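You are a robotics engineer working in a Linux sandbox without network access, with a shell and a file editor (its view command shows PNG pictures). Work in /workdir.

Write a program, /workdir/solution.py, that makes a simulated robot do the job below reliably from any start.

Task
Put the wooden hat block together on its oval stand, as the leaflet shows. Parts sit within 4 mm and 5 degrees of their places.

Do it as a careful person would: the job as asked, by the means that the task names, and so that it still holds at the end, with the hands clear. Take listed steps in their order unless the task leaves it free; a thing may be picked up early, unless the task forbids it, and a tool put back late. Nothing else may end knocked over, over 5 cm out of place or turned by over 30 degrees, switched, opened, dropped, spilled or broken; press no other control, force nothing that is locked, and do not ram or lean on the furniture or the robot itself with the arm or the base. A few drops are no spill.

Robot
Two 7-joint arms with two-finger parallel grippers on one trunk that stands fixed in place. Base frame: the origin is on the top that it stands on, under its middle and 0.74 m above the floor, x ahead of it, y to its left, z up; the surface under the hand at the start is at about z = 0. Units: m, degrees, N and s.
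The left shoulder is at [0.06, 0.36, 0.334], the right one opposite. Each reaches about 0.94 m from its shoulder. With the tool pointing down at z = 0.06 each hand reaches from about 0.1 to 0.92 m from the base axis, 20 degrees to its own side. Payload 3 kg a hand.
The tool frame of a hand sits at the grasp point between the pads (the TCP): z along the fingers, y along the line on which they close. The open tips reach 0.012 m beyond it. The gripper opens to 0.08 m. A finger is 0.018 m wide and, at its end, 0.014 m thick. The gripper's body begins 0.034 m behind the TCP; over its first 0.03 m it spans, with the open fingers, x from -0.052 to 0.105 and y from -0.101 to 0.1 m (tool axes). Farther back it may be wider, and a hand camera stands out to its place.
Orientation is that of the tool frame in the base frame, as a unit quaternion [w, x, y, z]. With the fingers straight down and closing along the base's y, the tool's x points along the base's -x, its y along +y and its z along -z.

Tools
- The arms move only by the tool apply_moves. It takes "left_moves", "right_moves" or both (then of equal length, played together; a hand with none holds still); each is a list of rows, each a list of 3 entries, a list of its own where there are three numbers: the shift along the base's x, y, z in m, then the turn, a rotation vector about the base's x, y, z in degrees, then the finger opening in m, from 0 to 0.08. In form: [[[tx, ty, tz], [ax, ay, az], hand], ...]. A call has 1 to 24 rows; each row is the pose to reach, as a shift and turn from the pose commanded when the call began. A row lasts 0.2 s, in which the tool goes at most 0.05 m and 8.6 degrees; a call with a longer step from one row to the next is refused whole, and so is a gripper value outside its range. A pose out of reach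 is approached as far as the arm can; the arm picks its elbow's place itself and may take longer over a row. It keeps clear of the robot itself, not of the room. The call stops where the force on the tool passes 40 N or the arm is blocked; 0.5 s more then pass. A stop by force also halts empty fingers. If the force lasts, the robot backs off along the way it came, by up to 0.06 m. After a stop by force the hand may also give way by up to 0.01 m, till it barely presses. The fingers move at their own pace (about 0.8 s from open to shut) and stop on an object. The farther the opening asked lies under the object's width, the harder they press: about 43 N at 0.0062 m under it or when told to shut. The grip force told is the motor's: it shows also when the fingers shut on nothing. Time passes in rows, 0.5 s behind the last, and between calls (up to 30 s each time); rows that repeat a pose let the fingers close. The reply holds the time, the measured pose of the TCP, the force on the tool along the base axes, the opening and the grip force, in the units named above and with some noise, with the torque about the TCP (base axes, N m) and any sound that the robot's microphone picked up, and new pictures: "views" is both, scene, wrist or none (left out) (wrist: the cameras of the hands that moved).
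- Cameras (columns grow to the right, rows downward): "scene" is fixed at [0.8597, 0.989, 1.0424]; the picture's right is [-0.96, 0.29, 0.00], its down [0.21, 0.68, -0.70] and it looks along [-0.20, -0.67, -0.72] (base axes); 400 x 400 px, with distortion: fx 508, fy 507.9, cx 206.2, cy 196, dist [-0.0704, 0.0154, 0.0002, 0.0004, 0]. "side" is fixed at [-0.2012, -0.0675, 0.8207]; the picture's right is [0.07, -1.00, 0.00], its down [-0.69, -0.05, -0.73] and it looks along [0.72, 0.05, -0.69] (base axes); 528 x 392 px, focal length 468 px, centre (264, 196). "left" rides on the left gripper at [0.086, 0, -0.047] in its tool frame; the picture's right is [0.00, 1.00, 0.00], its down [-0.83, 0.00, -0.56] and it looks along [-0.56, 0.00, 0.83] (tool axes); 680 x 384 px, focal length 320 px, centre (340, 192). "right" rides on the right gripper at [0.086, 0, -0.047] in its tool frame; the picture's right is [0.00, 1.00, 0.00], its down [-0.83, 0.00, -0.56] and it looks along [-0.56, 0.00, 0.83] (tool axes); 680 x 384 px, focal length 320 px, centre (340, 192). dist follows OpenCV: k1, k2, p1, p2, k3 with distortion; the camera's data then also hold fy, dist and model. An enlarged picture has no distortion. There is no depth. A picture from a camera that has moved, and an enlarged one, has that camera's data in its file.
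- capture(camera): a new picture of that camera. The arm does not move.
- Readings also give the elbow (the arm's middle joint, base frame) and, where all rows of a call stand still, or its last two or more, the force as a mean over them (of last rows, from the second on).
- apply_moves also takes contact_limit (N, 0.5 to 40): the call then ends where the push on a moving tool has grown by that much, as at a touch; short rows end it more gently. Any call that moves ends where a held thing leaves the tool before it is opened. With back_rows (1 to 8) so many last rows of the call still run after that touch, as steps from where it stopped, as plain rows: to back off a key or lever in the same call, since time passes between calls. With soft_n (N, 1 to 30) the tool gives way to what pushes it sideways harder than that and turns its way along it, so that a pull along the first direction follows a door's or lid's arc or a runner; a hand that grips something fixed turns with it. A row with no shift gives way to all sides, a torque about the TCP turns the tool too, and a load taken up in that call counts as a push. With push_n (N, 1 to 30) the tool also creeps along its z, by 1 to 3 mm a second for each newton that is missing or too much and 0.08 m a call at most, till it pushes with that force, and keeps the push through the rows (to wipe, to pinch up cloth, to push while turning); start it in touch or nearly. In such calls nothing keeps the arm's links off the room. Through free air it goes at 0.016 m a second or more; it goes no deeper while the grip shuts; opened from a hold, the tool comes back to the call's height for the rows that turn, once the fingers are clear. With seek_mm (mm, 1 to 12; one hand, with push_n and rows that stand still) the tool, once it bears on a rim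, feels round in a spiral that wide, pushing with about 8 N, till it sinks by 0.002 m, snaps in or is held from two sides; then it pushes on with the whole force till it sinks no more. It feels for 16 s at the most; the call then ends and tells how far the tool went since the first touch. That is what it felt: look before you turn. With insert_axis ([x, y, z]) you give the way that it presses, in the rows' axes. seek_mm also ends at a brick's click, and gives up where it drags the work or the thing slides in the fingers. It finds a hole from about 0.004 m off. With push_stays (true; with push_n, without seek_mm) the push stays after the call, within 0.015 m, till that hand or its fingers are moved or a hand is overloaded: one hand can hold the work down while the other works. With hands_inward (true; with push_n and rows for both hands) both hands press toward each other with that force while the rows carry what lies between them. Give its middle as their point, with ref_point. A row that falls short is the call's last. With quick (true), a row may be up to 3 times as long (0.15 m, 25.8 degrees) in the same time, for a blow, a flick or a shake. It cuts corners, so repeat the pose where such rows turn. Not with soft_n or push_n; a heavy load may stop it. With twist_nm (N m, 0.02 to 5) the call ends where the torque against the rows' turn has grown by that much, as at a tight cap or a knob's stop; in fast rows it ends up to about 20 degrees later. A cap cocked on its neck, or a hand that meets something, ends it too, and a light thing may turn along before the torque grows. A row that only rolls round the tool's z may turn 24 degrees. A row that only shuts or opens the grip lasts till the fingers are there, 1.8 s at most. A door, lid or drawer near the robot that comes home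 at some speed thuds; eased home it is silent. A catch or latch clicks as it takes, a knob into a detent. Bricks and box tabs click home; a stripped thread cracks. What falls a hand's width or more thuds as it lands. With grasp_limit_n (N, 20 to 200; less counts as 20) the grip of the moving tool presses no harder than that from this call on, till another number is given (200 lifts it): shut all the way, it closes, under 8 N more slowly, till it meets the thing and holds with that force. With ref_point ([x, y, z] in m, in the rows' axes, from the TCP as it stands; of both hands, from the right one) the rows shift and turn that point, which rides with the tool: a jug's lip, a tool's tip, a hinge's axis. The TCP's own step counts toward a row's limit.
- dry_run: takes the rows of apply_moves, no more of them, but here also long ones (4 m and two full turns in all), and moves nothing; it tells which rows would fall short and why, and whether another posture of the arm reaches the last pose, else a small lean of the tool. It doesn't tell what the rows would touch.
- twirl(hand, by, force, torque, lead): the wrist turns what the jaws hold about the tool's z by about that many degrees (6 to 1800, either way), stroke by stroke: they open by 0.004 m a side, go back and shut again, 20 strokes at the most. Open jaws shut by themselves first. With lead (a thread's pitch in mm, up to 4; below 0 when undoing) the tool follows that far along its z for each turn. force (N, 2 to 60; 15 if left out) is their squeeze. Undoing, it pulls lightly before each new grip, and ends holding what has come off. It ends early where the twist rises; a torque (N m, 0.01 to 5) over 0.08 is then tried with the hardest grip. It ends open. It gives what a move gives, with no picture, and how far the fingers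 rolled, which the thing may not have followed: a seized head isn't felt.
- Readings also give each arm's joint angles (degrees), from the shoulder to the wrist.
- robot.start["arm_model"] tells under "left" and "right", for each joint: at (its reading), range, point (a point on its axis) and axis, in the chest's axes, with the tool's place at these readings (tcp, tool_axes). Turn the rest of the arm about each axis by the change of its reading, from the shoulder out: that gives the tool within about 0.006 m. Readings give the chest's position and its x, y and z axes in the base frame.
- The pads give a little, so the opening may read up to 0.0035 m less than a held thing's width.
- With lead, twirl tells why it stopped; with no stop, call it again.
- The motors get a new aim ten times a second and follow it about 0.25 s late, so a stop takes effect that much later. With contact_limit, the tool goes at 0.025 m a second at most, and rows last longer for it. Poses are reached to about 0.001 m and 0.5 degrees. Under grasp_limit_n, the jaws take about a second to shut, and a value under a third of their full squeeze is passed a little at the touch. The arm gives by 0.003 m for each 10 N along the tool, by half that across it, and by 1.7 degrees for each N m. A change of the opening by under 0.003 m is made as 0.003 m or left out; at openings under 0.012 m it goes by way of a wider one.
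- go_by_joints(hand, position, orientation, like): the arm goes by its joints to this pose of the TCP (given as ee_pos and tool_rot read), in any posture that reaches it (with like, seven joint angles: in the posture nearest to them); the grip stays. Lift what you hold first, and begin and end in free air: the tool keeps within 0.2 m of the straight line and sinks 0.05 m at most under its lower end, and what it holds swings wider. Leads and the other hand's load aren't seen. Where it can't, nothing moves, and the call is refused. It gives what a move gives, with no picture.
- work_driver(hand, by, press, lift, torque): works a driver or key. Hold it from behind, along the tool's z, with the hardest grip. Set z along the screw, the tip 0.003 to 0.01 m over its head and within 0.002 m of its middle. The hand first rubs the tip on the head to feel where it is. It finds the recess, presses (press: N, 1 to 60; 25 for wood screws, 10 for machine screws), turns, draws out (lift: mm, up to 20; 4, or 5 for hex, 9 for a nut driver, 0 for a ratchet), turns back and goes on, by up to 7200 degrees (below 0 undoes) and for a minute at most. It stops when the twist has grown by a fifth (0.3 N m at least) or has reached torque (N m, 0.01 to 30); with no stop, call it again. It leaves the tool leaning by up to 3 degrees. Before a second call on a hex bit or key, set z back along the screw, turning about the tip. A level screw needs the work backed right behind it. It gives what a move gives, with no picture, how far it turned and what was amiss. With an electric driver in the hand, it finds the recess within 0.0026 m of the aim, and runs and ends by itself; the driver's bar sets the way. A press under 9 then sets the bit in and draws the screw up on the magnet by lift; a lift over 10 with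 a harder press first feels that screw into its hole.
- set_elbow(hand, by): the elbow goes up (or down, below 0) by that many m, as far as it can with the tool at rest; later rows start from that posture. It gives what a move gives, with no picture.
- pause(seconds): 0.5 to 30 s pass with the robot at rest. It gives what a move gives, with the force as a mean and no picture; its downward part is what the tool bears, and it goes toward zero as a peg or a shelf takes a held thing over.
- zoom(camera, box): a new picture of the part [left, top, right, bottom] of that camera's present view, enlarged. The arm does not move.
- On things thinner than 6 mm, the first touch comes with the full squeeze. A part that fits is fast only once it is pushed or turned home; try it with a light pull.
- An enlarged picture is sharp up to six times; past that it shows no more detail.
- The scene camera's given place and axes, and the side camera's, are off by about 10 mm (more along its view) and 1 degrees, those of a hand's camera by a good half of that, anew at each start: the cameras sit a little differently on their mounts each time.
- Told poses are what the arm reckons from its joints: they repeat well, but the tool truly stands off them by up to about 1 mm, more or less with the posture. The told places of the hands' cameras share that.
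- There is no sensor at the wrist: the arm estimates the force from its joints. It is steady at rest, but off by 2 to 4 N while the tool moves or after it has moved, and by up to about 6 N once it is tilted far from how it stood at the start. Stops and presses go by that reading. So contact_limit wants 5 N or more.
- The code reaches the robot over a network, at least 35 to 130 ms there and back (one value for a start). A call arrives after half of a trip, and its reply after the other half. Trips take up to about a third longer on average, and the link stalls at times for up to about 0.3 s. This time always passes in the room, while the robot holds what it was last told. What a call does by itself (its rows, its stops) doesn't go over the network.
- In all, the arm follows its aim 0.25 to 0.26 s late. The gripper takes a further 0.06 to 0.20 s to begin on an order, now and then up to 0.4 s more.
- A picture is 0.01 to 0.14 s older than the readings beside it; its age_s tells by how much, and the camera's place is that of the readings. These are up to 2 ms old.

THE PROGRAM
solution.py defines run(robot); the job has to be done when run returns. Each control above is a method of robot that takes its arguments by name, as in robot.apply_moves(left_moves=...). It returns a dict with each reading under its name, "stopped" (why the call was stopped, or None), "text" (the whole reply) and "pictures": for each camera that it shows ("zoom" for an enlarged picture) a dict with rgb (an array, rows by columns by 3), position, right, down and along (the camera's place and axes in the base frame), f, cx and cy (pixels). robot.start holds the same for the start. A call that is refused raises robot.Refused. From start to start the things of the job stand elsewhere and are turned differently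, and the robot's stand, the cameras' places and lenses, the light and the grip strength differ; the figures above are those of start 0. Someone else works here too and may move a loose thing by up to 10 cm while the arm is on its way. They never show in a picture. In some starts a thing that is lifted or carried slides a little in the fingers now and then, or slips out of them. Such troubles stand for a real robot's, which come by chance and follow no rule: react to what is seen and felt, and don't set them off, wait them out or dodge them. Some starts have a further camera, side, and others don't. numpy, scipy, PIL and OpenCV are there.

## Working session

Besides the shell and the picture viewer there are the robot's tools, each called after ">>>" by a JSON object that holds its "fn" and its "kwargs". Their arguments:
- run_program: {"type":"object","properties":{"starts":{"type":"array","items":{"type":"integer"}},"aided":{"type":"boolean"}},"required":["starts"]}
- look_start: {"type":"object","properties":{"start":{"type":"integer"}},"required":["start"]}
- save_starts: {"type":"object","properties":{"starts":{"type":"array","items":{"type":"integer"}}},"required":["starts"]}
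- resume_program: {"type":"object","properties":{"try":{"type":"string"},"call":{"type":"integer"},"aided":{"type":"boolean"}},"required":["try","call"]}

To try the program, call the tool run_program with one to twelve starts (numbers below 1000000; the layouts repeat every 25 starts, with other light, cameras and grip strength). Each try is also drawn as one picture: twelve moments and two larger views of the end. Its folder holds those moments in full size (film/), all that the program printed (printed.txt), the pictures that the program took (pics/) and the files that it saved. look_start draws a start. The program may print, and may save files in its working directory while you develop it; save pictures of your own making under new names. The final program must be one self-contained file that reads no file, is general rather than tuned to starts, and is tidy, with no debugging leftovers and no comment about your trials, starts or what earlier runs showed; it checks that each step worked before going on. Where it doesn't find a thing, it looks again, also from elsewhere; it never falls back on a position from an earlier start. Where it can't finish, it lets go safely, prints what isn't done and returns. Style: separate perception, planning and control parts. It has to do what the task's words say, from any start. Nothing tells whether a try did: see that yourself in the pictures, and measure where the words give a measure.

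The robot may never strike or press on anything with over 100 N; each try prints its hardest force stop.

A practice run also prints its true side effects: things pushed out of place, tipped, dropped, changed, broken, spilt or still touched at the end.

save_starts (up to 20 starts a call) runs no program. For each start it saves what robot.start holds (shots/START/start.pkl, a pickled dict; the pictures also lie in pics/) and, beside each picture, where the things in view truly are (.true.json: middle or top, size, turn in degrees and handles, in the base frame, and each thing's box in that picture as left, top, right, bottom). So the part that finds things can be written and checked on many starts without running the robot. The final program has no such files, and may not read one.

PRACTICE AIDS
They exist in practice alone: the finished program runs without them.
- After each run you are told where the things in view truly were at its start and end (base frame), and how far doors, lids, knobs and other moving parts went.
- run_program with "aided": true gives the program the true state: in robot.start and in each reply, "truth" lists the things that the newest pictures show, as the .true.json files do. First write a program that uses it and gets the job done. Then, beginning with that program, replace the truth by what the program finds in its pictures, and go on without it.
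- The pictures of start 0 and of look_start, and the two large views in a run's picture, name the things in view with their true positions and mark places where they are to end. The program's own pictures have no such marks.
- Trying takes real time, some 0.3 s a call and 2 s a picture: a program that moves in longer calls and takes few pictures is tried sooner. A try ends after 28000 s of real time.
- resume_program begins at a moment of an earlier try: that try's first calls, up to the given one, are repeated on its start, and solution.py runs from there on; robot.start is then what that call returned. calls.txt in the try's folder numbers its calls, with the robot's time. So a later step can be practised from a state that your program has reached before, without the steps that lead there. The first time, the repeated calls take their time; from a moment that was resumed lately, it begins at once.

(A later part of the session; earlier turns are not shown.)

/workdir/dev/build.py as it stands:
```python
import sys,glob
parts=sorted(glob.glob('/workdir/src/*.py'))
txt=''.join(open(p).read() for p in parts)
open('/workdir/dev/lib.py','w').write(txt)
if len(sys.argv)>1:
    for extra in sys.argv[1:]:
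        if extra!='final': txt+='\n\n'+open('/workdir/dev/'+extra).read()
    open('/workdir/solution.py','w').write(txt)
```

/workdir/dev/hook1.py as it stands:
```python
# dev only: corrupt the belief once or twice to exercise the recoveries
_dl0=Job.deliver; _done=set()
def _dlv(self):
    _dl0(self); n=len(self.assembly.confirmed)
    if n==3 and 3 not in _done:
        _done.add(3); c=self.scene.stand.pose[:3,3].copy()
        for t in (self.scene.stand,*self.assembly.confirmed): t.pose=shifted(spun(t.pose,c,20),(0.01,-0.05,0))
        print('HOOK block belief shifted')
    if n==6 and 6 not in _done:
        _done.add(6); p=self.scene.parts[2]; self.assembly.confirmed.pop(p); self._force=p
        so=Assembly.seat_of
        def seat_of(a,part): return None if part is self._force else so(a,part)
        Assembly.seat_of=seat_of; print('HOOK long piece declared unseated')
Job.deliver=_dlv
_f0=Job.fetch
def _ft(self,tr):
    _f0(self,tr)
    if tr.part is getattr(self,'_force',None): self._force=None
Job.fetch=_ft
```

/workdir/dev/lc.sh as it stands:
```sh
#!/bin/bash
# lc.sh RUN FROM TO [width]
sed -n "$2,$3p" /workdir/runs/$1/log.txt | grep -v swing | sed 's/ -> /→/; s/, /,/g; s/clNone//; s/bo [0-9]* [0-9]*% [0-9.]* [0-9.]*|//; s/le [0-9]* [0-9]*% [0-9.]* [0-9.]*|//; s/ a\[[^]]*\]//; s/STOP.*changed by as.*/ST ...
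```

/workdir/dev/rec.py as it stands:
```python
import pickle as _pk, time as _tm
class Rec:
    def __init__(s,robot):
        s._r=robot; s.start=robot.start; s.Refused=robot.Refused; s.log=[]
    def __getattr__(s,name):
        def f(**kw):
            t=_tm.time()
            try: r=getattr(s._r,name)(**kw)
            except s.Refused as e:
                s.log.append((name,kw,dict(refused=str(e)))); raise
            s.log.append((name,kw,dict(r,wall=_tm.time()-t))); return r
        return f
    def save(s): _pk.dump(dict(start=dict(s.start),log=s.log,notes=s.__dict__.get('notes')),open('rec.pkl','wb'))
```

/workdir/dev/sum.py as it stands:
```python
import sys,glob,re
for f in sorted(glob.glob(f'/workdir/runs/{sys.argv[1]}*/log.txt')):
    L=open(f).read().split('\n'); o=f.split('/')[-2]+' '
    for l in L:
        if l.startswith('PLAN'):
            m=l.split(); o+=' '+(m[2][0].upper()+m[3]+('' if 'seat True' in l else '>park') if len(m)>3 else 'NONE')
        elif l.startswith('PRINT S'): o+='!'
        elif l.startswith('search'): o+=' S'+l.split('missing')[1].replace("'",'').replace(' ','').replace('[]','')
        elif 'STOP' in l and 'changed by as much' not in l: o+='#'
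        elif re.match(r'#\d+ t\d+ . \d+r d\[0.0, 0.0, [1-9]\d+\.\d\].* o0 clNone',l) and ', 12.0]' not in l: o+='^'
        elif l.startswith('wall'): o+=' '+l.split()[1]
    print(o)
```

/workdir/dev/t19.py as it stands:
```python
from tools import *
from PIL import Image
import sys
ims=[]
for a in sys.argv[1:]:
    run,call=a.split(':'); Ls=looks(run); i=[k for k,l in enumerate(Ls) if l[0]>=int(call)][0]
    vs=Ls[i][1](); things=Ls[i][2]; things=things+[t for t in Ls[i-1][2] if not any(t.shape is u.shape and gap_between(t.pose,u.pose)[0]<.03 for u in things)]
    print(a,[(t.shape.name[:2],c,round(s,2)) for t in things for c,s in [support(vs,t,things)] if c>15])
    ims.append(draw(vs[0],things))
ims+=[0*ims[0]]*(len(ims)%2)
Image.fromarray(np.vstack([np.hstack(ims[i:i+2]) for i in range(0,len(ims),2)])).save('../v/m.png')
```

```bash
cd /workdir/dev; n=$(grep -n HOOK ../runs/044_start42/log.txt | cut -d: -f1); ./lc.sh 044_start42 $n 400 150; grep -n "LOST" ../runs/044_start42/log.txt | head -1 | cut -c1-200
```

```text
PRINT HOOK block belief shifted
PLAN right lo at [0.514,0.244,0.012] grasp [0.0,0.0,0.075] lean 0 seat True [0.533,-0.035,0.026] q [53.0,45.0,0.0,68.0,0.0,66.0,-31.0]
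  track 1v lo 118 99% 0.5 0.2|sh 70 92% 1.0 0.1|sh 157 93% 0.5 0.1|ke 59 97% 0.3 0.2|
#114 r 3r d[-0.6,-0.7,-62.4] o64 cl12.0→[514.0,243.0,147.4] F[-1.3,-0.4,1.4] w63.4  
  track 1v lo 165 99% 0.4 0.0|sh 42 97% 0.7 0.0|sh 191 90% 0.1 0.1|ke 40 84% 0.4 0.0|
#116 r 3r d[-0.2,0.0,-60.5] o64 cl12.0→[514.0,243.5,87.5] F[-2.1,0.4,0.2] w63.4  
#117 r 3r d[0.0,0.0,0.0] o0 →[514.4,243.4,87.6] F[-1.5,0.8,0.2] w49.3  
#118 r 2r d[0.0,0.0,12.0] o0 →[513.7,242.7,99.4] F[-1.6,1.3,-3.3] w49.3  
  track 1v *lo 141 82% 0.8 1.0|sh 36 100% 0.2 0.1|sh 62 87% 0.1 0.0|
#120 r 20r d[-6.7,-117.3,54.2] o0 →[506.8,126.1,153.1] F[-2.0,1.4,-1.0] w49.6  
#121 r 8r d[28.9,-169.9,0.0] o0 →[535.7,-40.4,155.2] F[-3.4,11.9,-1.2] w49.6  
  track 2v st LOST|br LOST|br LOST|lo LOST|*lo 255 89% 3.1 2.6|sh 65 80% 0.2 0.2|sh 72 97% 0.5 0.2|
PRINT Setback: the stand is no longer where it was
#125 r 1r d[0.0,0.0,20.0] o0 →[536.4,-44.6,172.9] F[-1.5,1.6,-4.0] w49.8  
WITHDRAWN
  track 4v *lo 113 87% 0.7 0.3|sh 89 94% 0.7 0.1|sh 132 96% 1.1 0.1|ke 181 96% 1.5 0.1|
search 4v missing ['st','br','lo']
  track 8v st 533 81% 0.9 3.7|br 580 79% 1.0 1.1|br 479 73% 1.8 0.4|lo LOST|*lo 172 85% 0.6 0.3|sh 257 94% 0.5 0.1|sh 304 96% 0.3 0.0|ke 405 96% 0.4 0
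search 8v missing ['lo']
#145 r 20r d[-0.9,-28.4,-2.7] o0 →[534.9,-72.7,171.1] F[-3.3,3.4,-2.1] w49.3  
#146 r 8r d[-0.4,-12.0,-1.1] o0 →[535.3,-84.7,169.8] F[-1.8,0.0,-2.5] w49.3  
  track 2v st LOST|br LOST|br LOST|*lo 243 89% 8.5 6.0|
PRINT Setback: the stand is no longer where it was
#150 r 1r d[0.0,0.0,20.0] o0 →[534.6,-84.9,189.5] F[-1.7,-0.9,-2.3] w49.3  
WITHDRAWN
  track 4v *lo 131 83% 1.2 0.7|sh 89 93% 0.1 0.0|sh 129 97% 0.2 0.0|ke 181 94% 0.2 0.0|
search 4v missing ['st','br','br','lo']
  track 8v *lo 214 85% 0.3 0.1|sh 257 94% 0.2 0.0|sh 301 97% 0.2 0.0|ke 406 94% 0.1 0.0|
search 8v missing ['st','br','br','lo']
#170 r 4r d[0.0,0.0,-116.7] o0 cl9.0→[535.5,-84.3,131.1] F[-1.1,0.8,-2.0] w49.3 STOP
#171 r 3r d[0.0,0.0,0.0] o59 →[535.6,-84.6,131.3] F[-0.4,-1.1,1.5] w59.6  
#172 r 6r d[-4.0,-0.3,79.9] o59 →[530.5,-85.0,211.1] F[-0.8,1.5,-0.5] w59.4  
PRINT Not done: can't find the stand,brim half,brim half,long crown piece. Not in place: brim half,brim half,long crown piece,long crown piece,short c
wall calls 173
42:  track 1v 0.1s bo 169 100% 0.3 0.0|br LOST|
```

View /workdir/runs/044_start42/film.png

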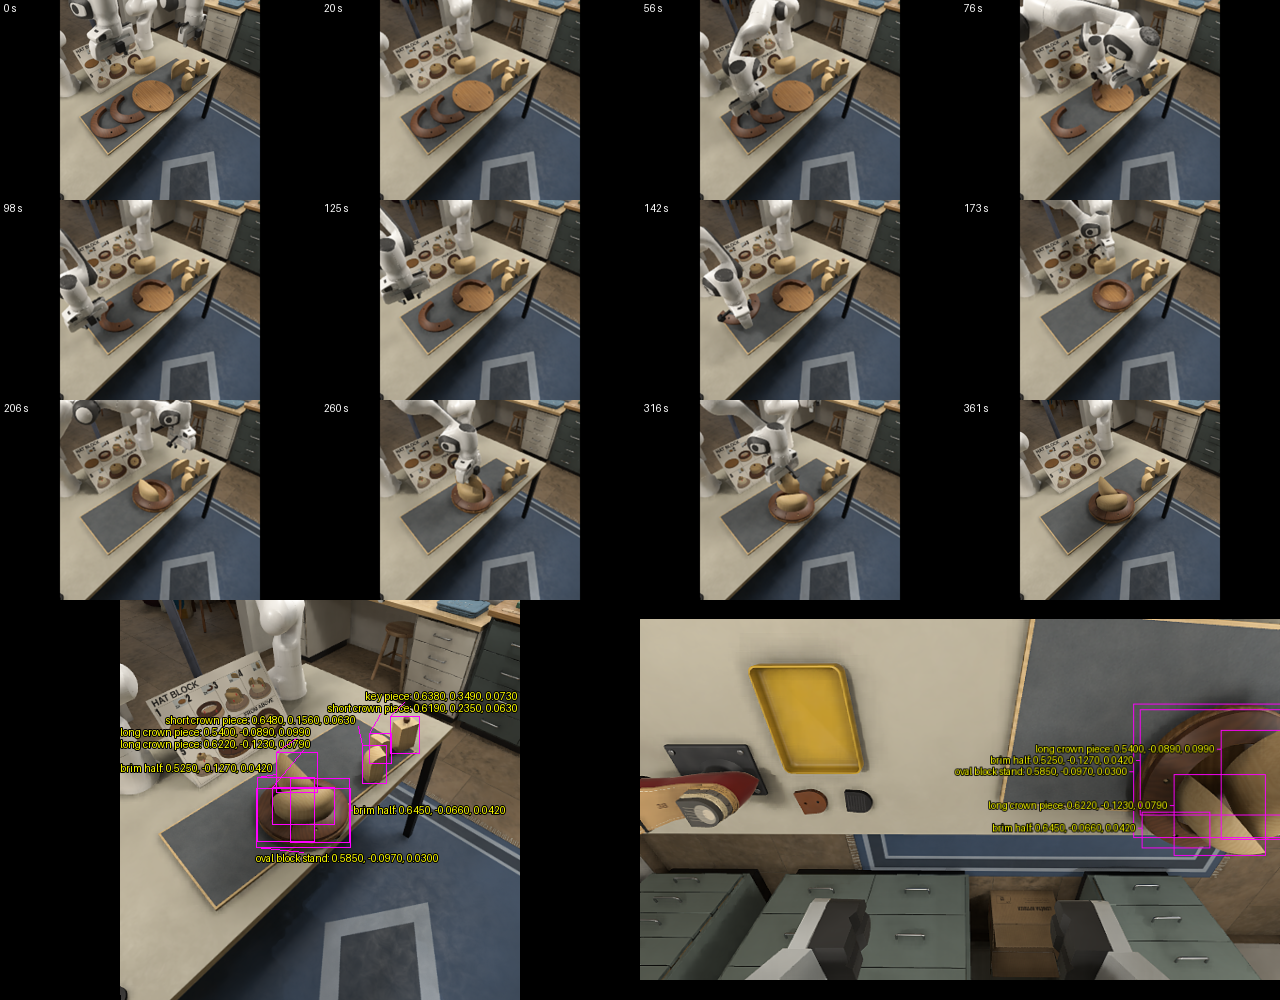

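```bash
cd /workdir/dev; export OMP_NUM_THREADS=1 OPENBLAS_NUM_THREADS=1; ./lc.sh 044_start42 37 56 150; python t19.py 044_start42:37; sed -i "s/        print('HOOK block belief shifted')/        self.scene.lose(self.scene.stand); print('HOOK block belief shifted')/" hook1.py; python build.py rec.py log.py hook1.py
```

```text
PLAN right br at [0.487,-0.366,0.012] grasp [0.046,0.0,0.014] lean 0 seat True [0.602,-0.04,0.027] q [-7.0,-9.0,0.0,150.0,-0.0,40.0,-3.0]
  track 1v st 64 92% 0.1 0.0|br 216 88% 0.3 0.1|
#48 r 5r d[0.4,0.2,-123.7] o56 cl12.0→[483.7,-410.9,86.0] F[-1.9,1.2,-0.4] w56.1  
  track 1v br LOST|
PRINT Setback: the brim half is no longer where it was
#50 r 6r d[0.2,-0.4,124.0] o56 →[483.8,-411.5,210.5] F[-1.1,1.9,0.3] w56.1  
WITHDRAWN
  track 4v st 411 88% 0.2 0.0|br 590 82% 0.2 0.1|lo 87 94% 0.3 0.1|lo 154 97% 0.2 0.5|sh 134 93% 0.6 0.1|sh 89 88% 0.4 0.0|ke 19 96% 0.6 0.0|
search 4v missing []
PLAN right br at [0.488,-0.316,0.011] grasp [0.044,-0.017,0.014] lean 0 seat True [0.602,-0.04,0.027] q [0.0,-13.0,0.0,153.0,-0.0,40.0,16.0]
  track 1v st 111 83% 0.2 0.1|br 234 87% 0.3 0.1|br 45 70% 0.2 0.0|
044_start42:37 [('bo', np.int64(867), np.float64(0.99)), ('le', np.int64(102), np.float64(0.69)), ('st', np.int64(284), np.float64(0.9)), ('br', np.int64(84), np.float64(0.86)), ('br', np.int64(277), np.float64(0.8)), ('lo', np.int64(60), np.float64(0.96)), ('lo', np.int64(100), np.float64(0.74)), ('sh', np.int64(59), np.float64(0.79)), ('br', np.int64(519), np.float64(0.14))]
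```

>>> {"fn": "run_program", "kwargs": {"starts": [42]}}

```text
start 42: the program ran to its end; ended at 610 s after 354 calls; force stops 0; side effects: none; picture: runs/045_start42/film.png
truly, at the start (base frame, m): oval block stand middle [0.536, -0.034, 0.03], turned -5.0 degrees; brim half middle [0.496, -0.241, 0.026], turned -94.0 degrees; brim half middle [0.487, -0.366, 0.026], turned -94.0 degrees; long crown piece middle [0.327, 0.119, 0.052], turned -108.0 degrees; long crown piece middle [0.514, 0.243, 0.063], turned 84.0 degrees; short crown piece middle [0.648, 0.156, 0.063], turned -118.0 degrees; short crown piece middle [0.619, 0.235, 0.063], turned 83.0 degrees; key piece middle [0.638, 0.349, 0.073], turned 69.0 degrees; hat board middle [0.51, -0.033, 0.006], turned 86.0 degrees; leaflet middle [0.166, -0.034, 0.133], turned 90.0 degrees
truly, at the end (base frame, m): oval block stand middle [0.536, -0.034, 0.03], turned -5.0 degrees; brim half middle [0.469, -0.029, 0.042], turned 175.0 degrees; brim half middle [0.603, -0.04, 0.042], turned -5.0 degrees; long crown piece middle [0.533, -0.085, 0.079], turned 176.0 degrees; long crown piece middle [0.542, 0.016, 0.079], turned -5.0 degrees; short crown piece middle [0.473, -0.029, 0.079], turned 176.0 degrees; short crown piece middle [0.6, -0.04, 0.079], turned -5.0 degrees; key piece middle [0.537, -0.035, 0.089], turned -4.0 degrees
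Setback: the brim half is no longer where it was
HOOK block belief shifted
HOOK long piece declared unseated
The hat block is put together.
```

```bash
cd /workdir/dev; export OMP_NUM_THREADS=1 OPENBLAS_NUM_THREADS=1; python sum.py 045; python build.py rec.py log.py; rm -rf src_046; cp -r ../src src_046; rm -f ../runs/0[012]*/rec.pkl
```

```text
045_start42  S Lbr! S Rbr# Rbr# Rlo# S Llo Rsh# Lsh Rsh>park# Rsh>park# Llo Rsh# Rsh# Lke 911s
```

>>> {"fn": "run_program", "kwargs": {"starts": [47,48,49,50,52,53,54,55]}}

```text
start 47: the program ran to its end; ended at 485 s after 266 calls; force stops 0; side effects: none; picture: runs/046_start47/film.png
truly, at the start (base frame, m): oval block stand middle [0.481, 0.071, 0.03], turned 91.0 degrees; brim half middle [0.486, -0.138, 0.026], turned -89.0 degrees; brim half middle [0.489, -0.264, 0.026], turned -89.0 degrees; long crown piece middle [0.327, 0.36, 0.063], turned -48.0 degrees; long crown piece middle [0.46, 0.345, 0.063], turned 89.0 degrees; short crown piece middle [0.54, 0.265, 0.063], turned 92.0 degrees; short crown piece middle [0.631, 0.27, 0.063], turned -68.0 degrees; key piece middle [0.571, 0.45, 0.073], turned -43.0 degrees; hat board middle [0.481, 0.071, 0.006], turned 91.0 degrees; leaflet middle [0.19, 0.031, 0.133], turned 94.0 degrees
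truly, at the end (base frame, m): oval block stand middle [0.481, 0.071, 0.03], turned 91.0 degrees; brim half middle [0.483, 0.004, 0.042], turned -89.0 degrees; brim half middle [0.48, 0.138, 0.042], turned 91.0 degrees; long crown piece middle [0.533, 0.072, 0.079], turned -89.0 degrees; long crown piece middle [0.431, 0.069, 0.079], turned 91.0 degrees; short crown piece middle [0.481, 0.135, 0.079], turned 91.0 degrees; short crown piece middle [0.483, 0.007, 0.079], turned -89.0 degrees; key piece middle [0.482, 0.072, 0.089], turned -89.0 degrees; yellow scrap tray middle [0.43, -0.655, 0.013], turned 90.0 degrees
Setback: the short crown piece slipped out of the fingers
Setback: the key piece slipped out of the fingers
The hat block is put together.

start 48: the program ran to its end; ended at 371 s after 203 calls; force stops 0; side effects: none; picture: runs/046_start48/film.png
truly, at the start (base frame, m): oval block stand middle [0.519, -0.032, 0.03], turned 89.0 degrees; brim half middle [0.516, -0.24, 0.026], turned -91.0 degrees; brim half middle [0.515, -0.366, 0.026], turned -91.0 degrees; long crown piece middle [0.354, 0.28, 0.062], turned -20.0 degrees; long crown piece middle [0.508, 0.244, 0.063], turned 87.0 degrees; short crown piece middle [0.668, 0.188, 0.063], turned -144.0 degrees; short crown piece middle [0.628, 0.272, 0.063], turned -74.0 degrees; key piece middle [0.644, 0.368, 0.073], turned 24.0 degrees; hat board middle [0.519, -0.032, 0.006], turned 89.0 degrees
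truly, at the end (base frame, m): oval block stand middle [0.519, -0.032, 0.03], turned 89.0 degrees; brim half middle [0.519, -0.099, 0.042], turned -91.0 degrees; brim half middle [0.521, 0.036, 0.042], turned 89.0 degrees; long crown piece middle [0.57, -0.031, 0.079], turned -91.0 degrees; long crown piece middle [0.469, -0.031, 0.079], turned 89.0 degrees; short crown piece middle [0.518, -0.096, 0.079], turned -91.0 degrees; short crown piece middle [0.521, 0.032, 0.079], turned 89.0 degrees; key piece middle [0.519, -0.031, 0.089], turned 89.0 degrees
The hat block is put together.

start 49: the program ran to its end; ended at 278 s after 135 calls; force stops 0; side effects: none; picture: runs/046_start49/film.png
truly, at the start (base frame, m): oval block stand middle [0.474, 0.022, 0.03], turned 89.0 degrees; brim half middle [0.471, -0.187, 0.026], turned -91.0 degrees; brim half middle [0.47, -0.313, 0.026], turned -91.0 degrees; long crown piece middle [0.355, 0.301, 0.063], turned -87.0 degrees; long crown piece middle [0.443, 0.341, 0.063], turned -95.0 degrees; short crown piece middle [0.603, 0.206, 0.063], turned -20.0 degrees; short crown piece middle [0.567, 0.296, 0.063], turned 86.0 degrees; key piece middle [0.585, 0.387, 0.073], turned 31.0 degrees; hat board middle [0.474, 0.022, 0.006], turned 89.0 degrees; leaflet middle [0.176, 0.071, 0.133], turned 88.0 degrees
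truly, at the end (base frame, m): oval block stand middle [0.474, 0.022, 0.03], turned 89.0 degrees; brim half middle [0.474, -0.045, 0.042], turned -91.0 degrees; brim half middle [0.475, 0.088, 0.042], turned 89.0 degrees; long crown piece middle [0.525, 0.021, 0.079], turned -91.0 degrees; long crown piece middle [0.498, 0.231, 0.036], turned -98.0 degrees; short crown piece middle [0.603, 0.206, 0.063], turned -20.0 degrees; short crown piece middle [0.577, 0.293, 0.064], turned 100.0 degrees; key piece middle [0.585, 0.387, 0.073], turned 31.0 degrees
Setback: the brim half is no longer where it was
Setback: the long crown piece slipped out of the fingers
Not done: there is no way to take hold of the long crown piece. Not in place: long crown piece, short crown piece, short crown piece, key piece

start 50: the program ran to its end; ended at 422 s after 227 calls; force stops 0; side effects: none; picture: runs/046_start50/film.png
truly, at the start (base frame, m): oval block stand middle [0.523, -0.05, 0.03], turned 93.0 degrees; brim half middle [0.534, -0.258, 0.026], turned -87.0 degrees; brim half middle [0.579, -0.423, 0.026], turned -84.0 degrees; long crown piece middle [0.376, 0.165, 0.063], turned 18.0 degrees; long crown piece middle [0.516, 0.262, 0.063], turned 98.0 degrees; short crown piece middle [0.658, 0.154, 0.063], turned 157.0 degrees; short crown piece middle [0.599, 0.23, 0.063], turned 90.0 degrees; key piece middle [0.654, 0.437, 0.025], turned -38.0 degrees; hat board middle [0.523, -0.05, 0.006], turned 93.0 degrees
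truly, at the end (base frame, m): oval block stand middle [0.523, -0.05, 0.03], turned 93.0 degrees; brim half middle [0.527, -0.116, 0.042], turned -87.0 degrees; brim half middle [0.52, 0.017, 0.042], turned 93.0 degrees; long crown piece middle [0.574, -0.046, 0.079], turned -87.0 degrees; long crown piece middle [0.473, -0.052, 0.079], turned 93.0 degrees; short crown piece middle [0.527, -0.112, 0.079], turned -87.0 degrees; short crown piece middle [0.52, 0.015, 0.079], turned 93.0 degrees; key piece middle [0.524, -0.049, 0.089], turned -87.0 degrees
The hat block is put together.

start 52: the program ran to its end; ended at 347 s after 202 calls; force stops 0; side effects: none; picture: runs/046_start52/film.png
truly, at the start (base frame, m): oval block stand middle [0.525, 0.03, 0.03], turned 90.0 degrees; brim half middle [0.525, -0.178, 0.026], turned -90.0 degrees; brim half middle [0.573, -0.393, 0.025], turned 111.0 degrees; long crown piece middle [0.394, 0.27, 0.063], turned -115.0 degrees; long crown piece middle [0.51, 0.305, 0.063], turned 88.0 degrees; short crown piece middle [0.674, 0.218, 0.063], turned 156.0 degrees; short crown piece middle [0.615, 0.305, 0.063], turned 87.0 degrees; key piece middle [0.662, 0.407, 0.073], turned -81.0 degrees; hat board middle [0.525, 0.03, 0.006], turned 90.0 degrees
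truly, at the end (base frame, m): oval block stand middle [0.525, 0.03, 0.03], turned 90.0 degrees; brim half middle [0.525, -0.037, 0.042], turned -90.0 degrees; brim half middle [0.525, 0.097, 0.042], turned 90.0 degrees; long crown piece middle [0.576, 0.03, 0.079], turned -90.0 degrees; long crown piece middle [0.474, 0.03, 0.079], turned 90.0 degrees; short crown piece middle [0.525, -0.033, 0.079], turned -90.0 degrees; short crown piece middle [0.525, 0.094, 0.079], turned 90.0 degrees; key piece middle [0.525, 0.03, 0.089], turned -90.0 degrees
The hat block is put together.

start 53: the program ran to its end; ended at 364 s after 203 calls; force stops 0; side effects: none; picture: runs/046_start53/film.png
truly, at the start (base frame, m): oval block stand middle [0.516, -0.01, 0.03], turned 88.0 degrees; brim half middle [0.508, -0.218, 0.026], turned -92.0 degrees; brim half middle [0.454, -0.389, 0.026], turned -100.0 degrees; long crown piece middle [0.328, 0.109, 0.056], turned 81.0 degrees; long crown piece middle [0.457, 0.283, 0.063], turned 178.0 degrees; short crown piece middle [0.63, 0.176, 0.063], turned -28.0 degrees; short crown piece middle [0.653, 0.278, 0.063], turned 113.0 degrees; key piece middle [0.669, 0.415, 0.07], turned 118.0 degrees; hat board middle [0.516, -0.01, 0.006], turned 88.0 degrees
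truly, at the end (base frame, m): oval block stand middle [0.516, -0.01, 0.03], turned 88.0 degrees; brim half middle [0.514, -0.076, 0.042], turned -93.0 degrees; brim half middle [0.52, 0.057, 0.042], turned 88.0 degrees; long crown piece middle [0.467, -0.007, 0.079], turned 88.0 degrees; long crown piece middle [0.568, -0.012, 0.079], turned -92.0 degrees; short crown piece middle [0.514, -0.073, 0.079], turned -93.0 degrees; short crown piece middle [0.52, 0.054, 0.079], turned 87.0 degrees; key piece middle [0.517, -0.009, 0.089], turned 88.0 degrees
The hat block is put together.

start 54: the program ran to its end; ended at 344 s after 213 calls; force stops 0; side effects: none; picture: runs/046_start54/film.png
truly, at the start (base frame, m): oval block stand middle [0.531, -0.034, 0.03], turned 89.0 degrees; brim half middle [0.527, -0.243, 0.026], turned -91.0 degrees; brim half middle [0.554, -0.398, 0.026], turned 87.0 degrees; long crown piece middle [0.386, 0.215, 0.063], turned 71.0 degrees; long crown piece middle [0.521, 0.241, 0.063], turned 87.0 degrees; short crown piece middle [0.651, 0.169, 0.063], turned 93.0 degrees; short crown piece middle [0.686, 0.262, 0.063], turned -75.0 degrees; key piece middle [0.622, 0.362, 0.073], turned 14.0 degrees; hat board middle [0.531, -0.034, 0.006], turned 89.0 degrees; leaflet middle [0.183, -0.022, 0.133], turned 85.0 degrees
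truly, at the end (base frame, m): oval block stand middle [0.531, -0.034, 0.03], turned 89.0 degrees; brim half middle [0.53, -0.101, 0.042], turned -91.0 degrees; brim half middle [0.532, 0.033, 0.042], turned 89.0 degrees; long crown piece middle [0.481, -0.033, 0.079], turned 89.0 degrees; long crown piece middle [0.582, -0.036, 0.079], turned -92.0 degrees; short crown piece middle [0.533, 0.03, 0.079], turned 88.0 degrees; short crown piece middle [0.53, -0.098, 0.079], turned -91.0 degrees; key piece middle [0.532, -0.034, 0.089], turned 88.0 degrees
The hat block is put together.

start 55: the program ran to its end; ended at 445 s after 246 calls; force stops 0; side effects: none; picture: runs/046_start55/film.png
truly, at the start (base frame, m): oval block stand middle [0.53, -0.022, 0.03], turned 87.0 degrees; brim half middle [0.52, -0.231, 0.026], turned -93.0 degrees; brim half middle [0.536, -0.408, 0.026], turned -94.0 degrees; long crown piece middle [0.391, 0.217, 0.063], turned -42.0 degrees; long crown piece middle [0.527, 0.253, 0.063], turned 85.0 degrees; short crown piece middle [0.623, 0.164, 0.063], turned 91.0 degrees; short crown piece middle [0.632, 0.248, 0.063], turned 84.0 degrees; key piece middle [0.682, 0.341, 0.073], turned -28.0 degrees; hat board middle [0.53, -0.022, 0.006], turned 87.0 degrees
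truly, at the end (base frame, m): oval block stand middle [0.53, -0.023, 0.03], turned 87.0 degrees; brim half middle [0.527, -0.089, 0.042], turned -93.0 degrees; brim half middle [0.533, 0.044, 0.042], turned 88.0 degrees; long crown piece middle [0.581, -0.025, 0.079], turned -92.0 degrees; long crown piece middle [0.48, -0.02, 0.079], turned 88.0 degrees; short crown piece middle [0.528, -0.087, 0.079], turned -92.0 degrees; short crown piece middle [0.533, 0.041, 0.079], turned 88.0 degrees; key piece middle [0.53, -0.023, 0.089], turned -92.0 degrees
Setback: the brim half won't stay over its place
The hat block is put together.
```

```bash
cd /workdir/dev; export OMP_NUM_THREADS=1 OPENBLAS_NUM_THREADS=1; python sum.py 046; n=$(grep -n "PLAN" ../runs/046_start49/log.txt | tail -2 | head -1| cut -d: -f1); ./lc.sh 046_start49 $n 400 150; grep -n "won't stay" ../runs/046_start55/log.txt; cat t20.py
```

```text
046_start47  S Lbr Rbr# Llo Rlo# Lsh Lsh#! S Lsh>park Lsh Lke#! S Lke 692s
046_start48  S Rbr# Rbr# Llo Rlo# Lsh Lsh^ Lke 551s
046_start49  S Lbr Rbr! S Lbr Llo#! S Rlo# NONE 386s
046_start50  S Rbr# Rbr# Rlo# Rlo# Lsh Lsh Lke>park Lke 633s
046_start52  S Lbr Rbr# Rlo# Llo Lsh Lsh Lke 505s
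046_start53  S Lbr Rbr^# Rlo# Rlo# Lsh Lsh Lke 557s
046_start54  S Rbr# Rbr# Rlo# Llo Lsh Lsh Lke 530s
046_start55  S Rbr# Rbr!^# Lbr Rlo# Rlo# Lsh Lsh^ Lke 688s
PLAN right lo at [0.353,0.302,0.012] grasp [0.0,0.0,0.075] lean 0 seat True [0.524,0.021,0.026] q [64.0,39.0,0.0,79.0,0.0,62.0,-29.0]
  track 1v lo 125 95% 0.5 0.1|lo 126 94% 1.9 2.2|sh 45 91% 0.5 0.6|ke 123 93% 0.5 0.0|
#110 r 3r d[-19.9,3.8,-63.3] o64 cl12.0→[353.5,301.4,147.0] F[-0.7,-0.6,0.9] w64.0  
  track 1v lo 162 95% 0.4 0.0|lo 141 89% 0.7 1.0|ke 50 81% 0.4 0.0|
#112 r 4r d[0.2,-0.1,-60.2] o64 cl12.0→[353.8,301.6,86.0] F[0.8,0.0,-0.7] w64.0  
#113 r 3r d[0.0,0.0,0.0] o0 →[353.9,301.4,86.2] F[0.5,0.1,-0.3] w49.3  
#114 r 2r d[0.0,0.0,12.0] o0 →[354.3,301.9,98.9] F[0.0,-0.6,-1.3] w49.3  
  track 1v *lo 152 97% 0.7 0.1|lo 185 85% 0.3 0.8|ke 25 92% 0.3 0.0|
#116 r 20r d[102.2,-232.3,54.2] o0 →[456.4,69.3,152.9] F[-0.2,-0.2,-1.5] w49.3  
#117 r 4r d[58.4,-48.3,0.0] o0 →[514.7,20.7,152.2] F[1.0,0.2,-1.7] w49.3  
  track 2v st 155 91% 0.0 0.1|br 257 86% 0.3 0.2|br 426 78% 0.0 0.1|*lo 270 90% 0.7 0.3|lo 111 64% 0.8 0.5|sh 82 86% 0.1 0.1|
#123 r 2r d[0.3,-0.0,-11.9] o0 cl12.0→[514.9,21.1,140.7] F[0.5,-1.3,-1.7] w49.3  
  track 2v st 157 89% 0.0 0.1|br 260 82% 0.1 0.0|br 423 81% 0.0 0.0|*lo 262 89% 0.2 0.1|lo 105 78% 1.1 1.0|sh 83 84% 0.2 0.1|
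#126 r 1r d[0.0,-0.3,-0.1] o0 cl12.0→[514.9,21.1,140.9] F[0.4,-1.3,-1.8] w49.3  
#127 r 2r d[0.1,-0.3,-37.8] o0 cl9.0→[515.3,20.6,103.3] F[0.4,0.7,-1.6] w49.3  
#128 r 1r d[9.7,0.1,-0.7] o0 cl9.0→[524.7,20.6,102.1] F[0.4,-0.1,-1.0] w49.3  
#129 r 1r d[0.3,0.1,-4.5] o0 cl9.0→[525.0,20.9,101.9] F[0.5,-0.3,-0.8] w49.3 STOP
#130 r 3r d[0.0,0.0,0.0] o59 →[525.1,20.9,101.9] F[0.5,0.0,1.8] w59.5  
#131 r 8r d[-0.1,0.4,108.1] o59 →[524.9,20.6,210.2] F[-0.2,-0.2,1.0] w59.5  
  track 2v st 168 89% 0.1 0.0|br 326 88% 0.5 0.1|br 328 82% 0.1 0.0|lo 263 82% 0.4 0.3|lo 186 73% 0.7 0.4|sh 144 84% 0.2 0.1|sh 34 68% 0.7 0.6|
SEATED br -0.3 -0.9 -0.1|br 0.5 0.4 -0.2|lo 0.5 1.5 -0.2|
PLAN None
STROKE [0.494,0.232,0.011] 172 CD None
STROKE [0.527,0.227,0.009] -8 CD None
PRINT Not done: there is no way to take hold of the long crown piece. Not in place: long crown piece,short crown piece,short crown piece,key piece
wall calls 135
61:PRINT Setback: the brim half won't stay over its place
from t9 import *
name,seed=sys.argv[1],int(sys.argv[2]); rng=np.random.default_rng(seed)
job=case(name); part=[p for p in job.scene.parts if Righter.is_lying(p)][0]; print(name,seed,end=': ')
for i in range(22):
    t=time.time(); R=Righter(job.planner,part); s=R.next_stroke()
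    print(f'({R.start[0,3]*100:.0f},{R.start[1,3]*100:.0f},{heading(R.start[:3,0]):.0f}){s.hand[0] if s else "NONE"}{time.time()-t:.0f}',end=' ',flush=True)
    if s is None or len(s.arc): break
    end=s.result@inverse(R.resting.rest); loc=inverse(R.start)@end; yaw=heading(loc[:3,0]); crown=apply(inverse(R.start),s.tools[0,:3,3])[0]<-.06
    if len(s.tools)==6:
        if crown and abs(yaw)>5: end=end@pose((0,np.sign(yaw)*.01*abs(yaw)/36,0))@turn(Z,-yaw*rng.uniform(.12,.38))
        end=end@pose(rng.normal(size=3)*[.003,.003,0])@turn(Z,rng.normal()*3)
    else: end=end@pose(rng.normal(size=3)*[0,.003,0])@pose((-.002,0,0))@turn(Z,rng.normal()*1.5)
    part.pose=R._settled(end)@R.resting.rest
print('UP' if s and len(s.arc) else 'FAIL',i+1)
```

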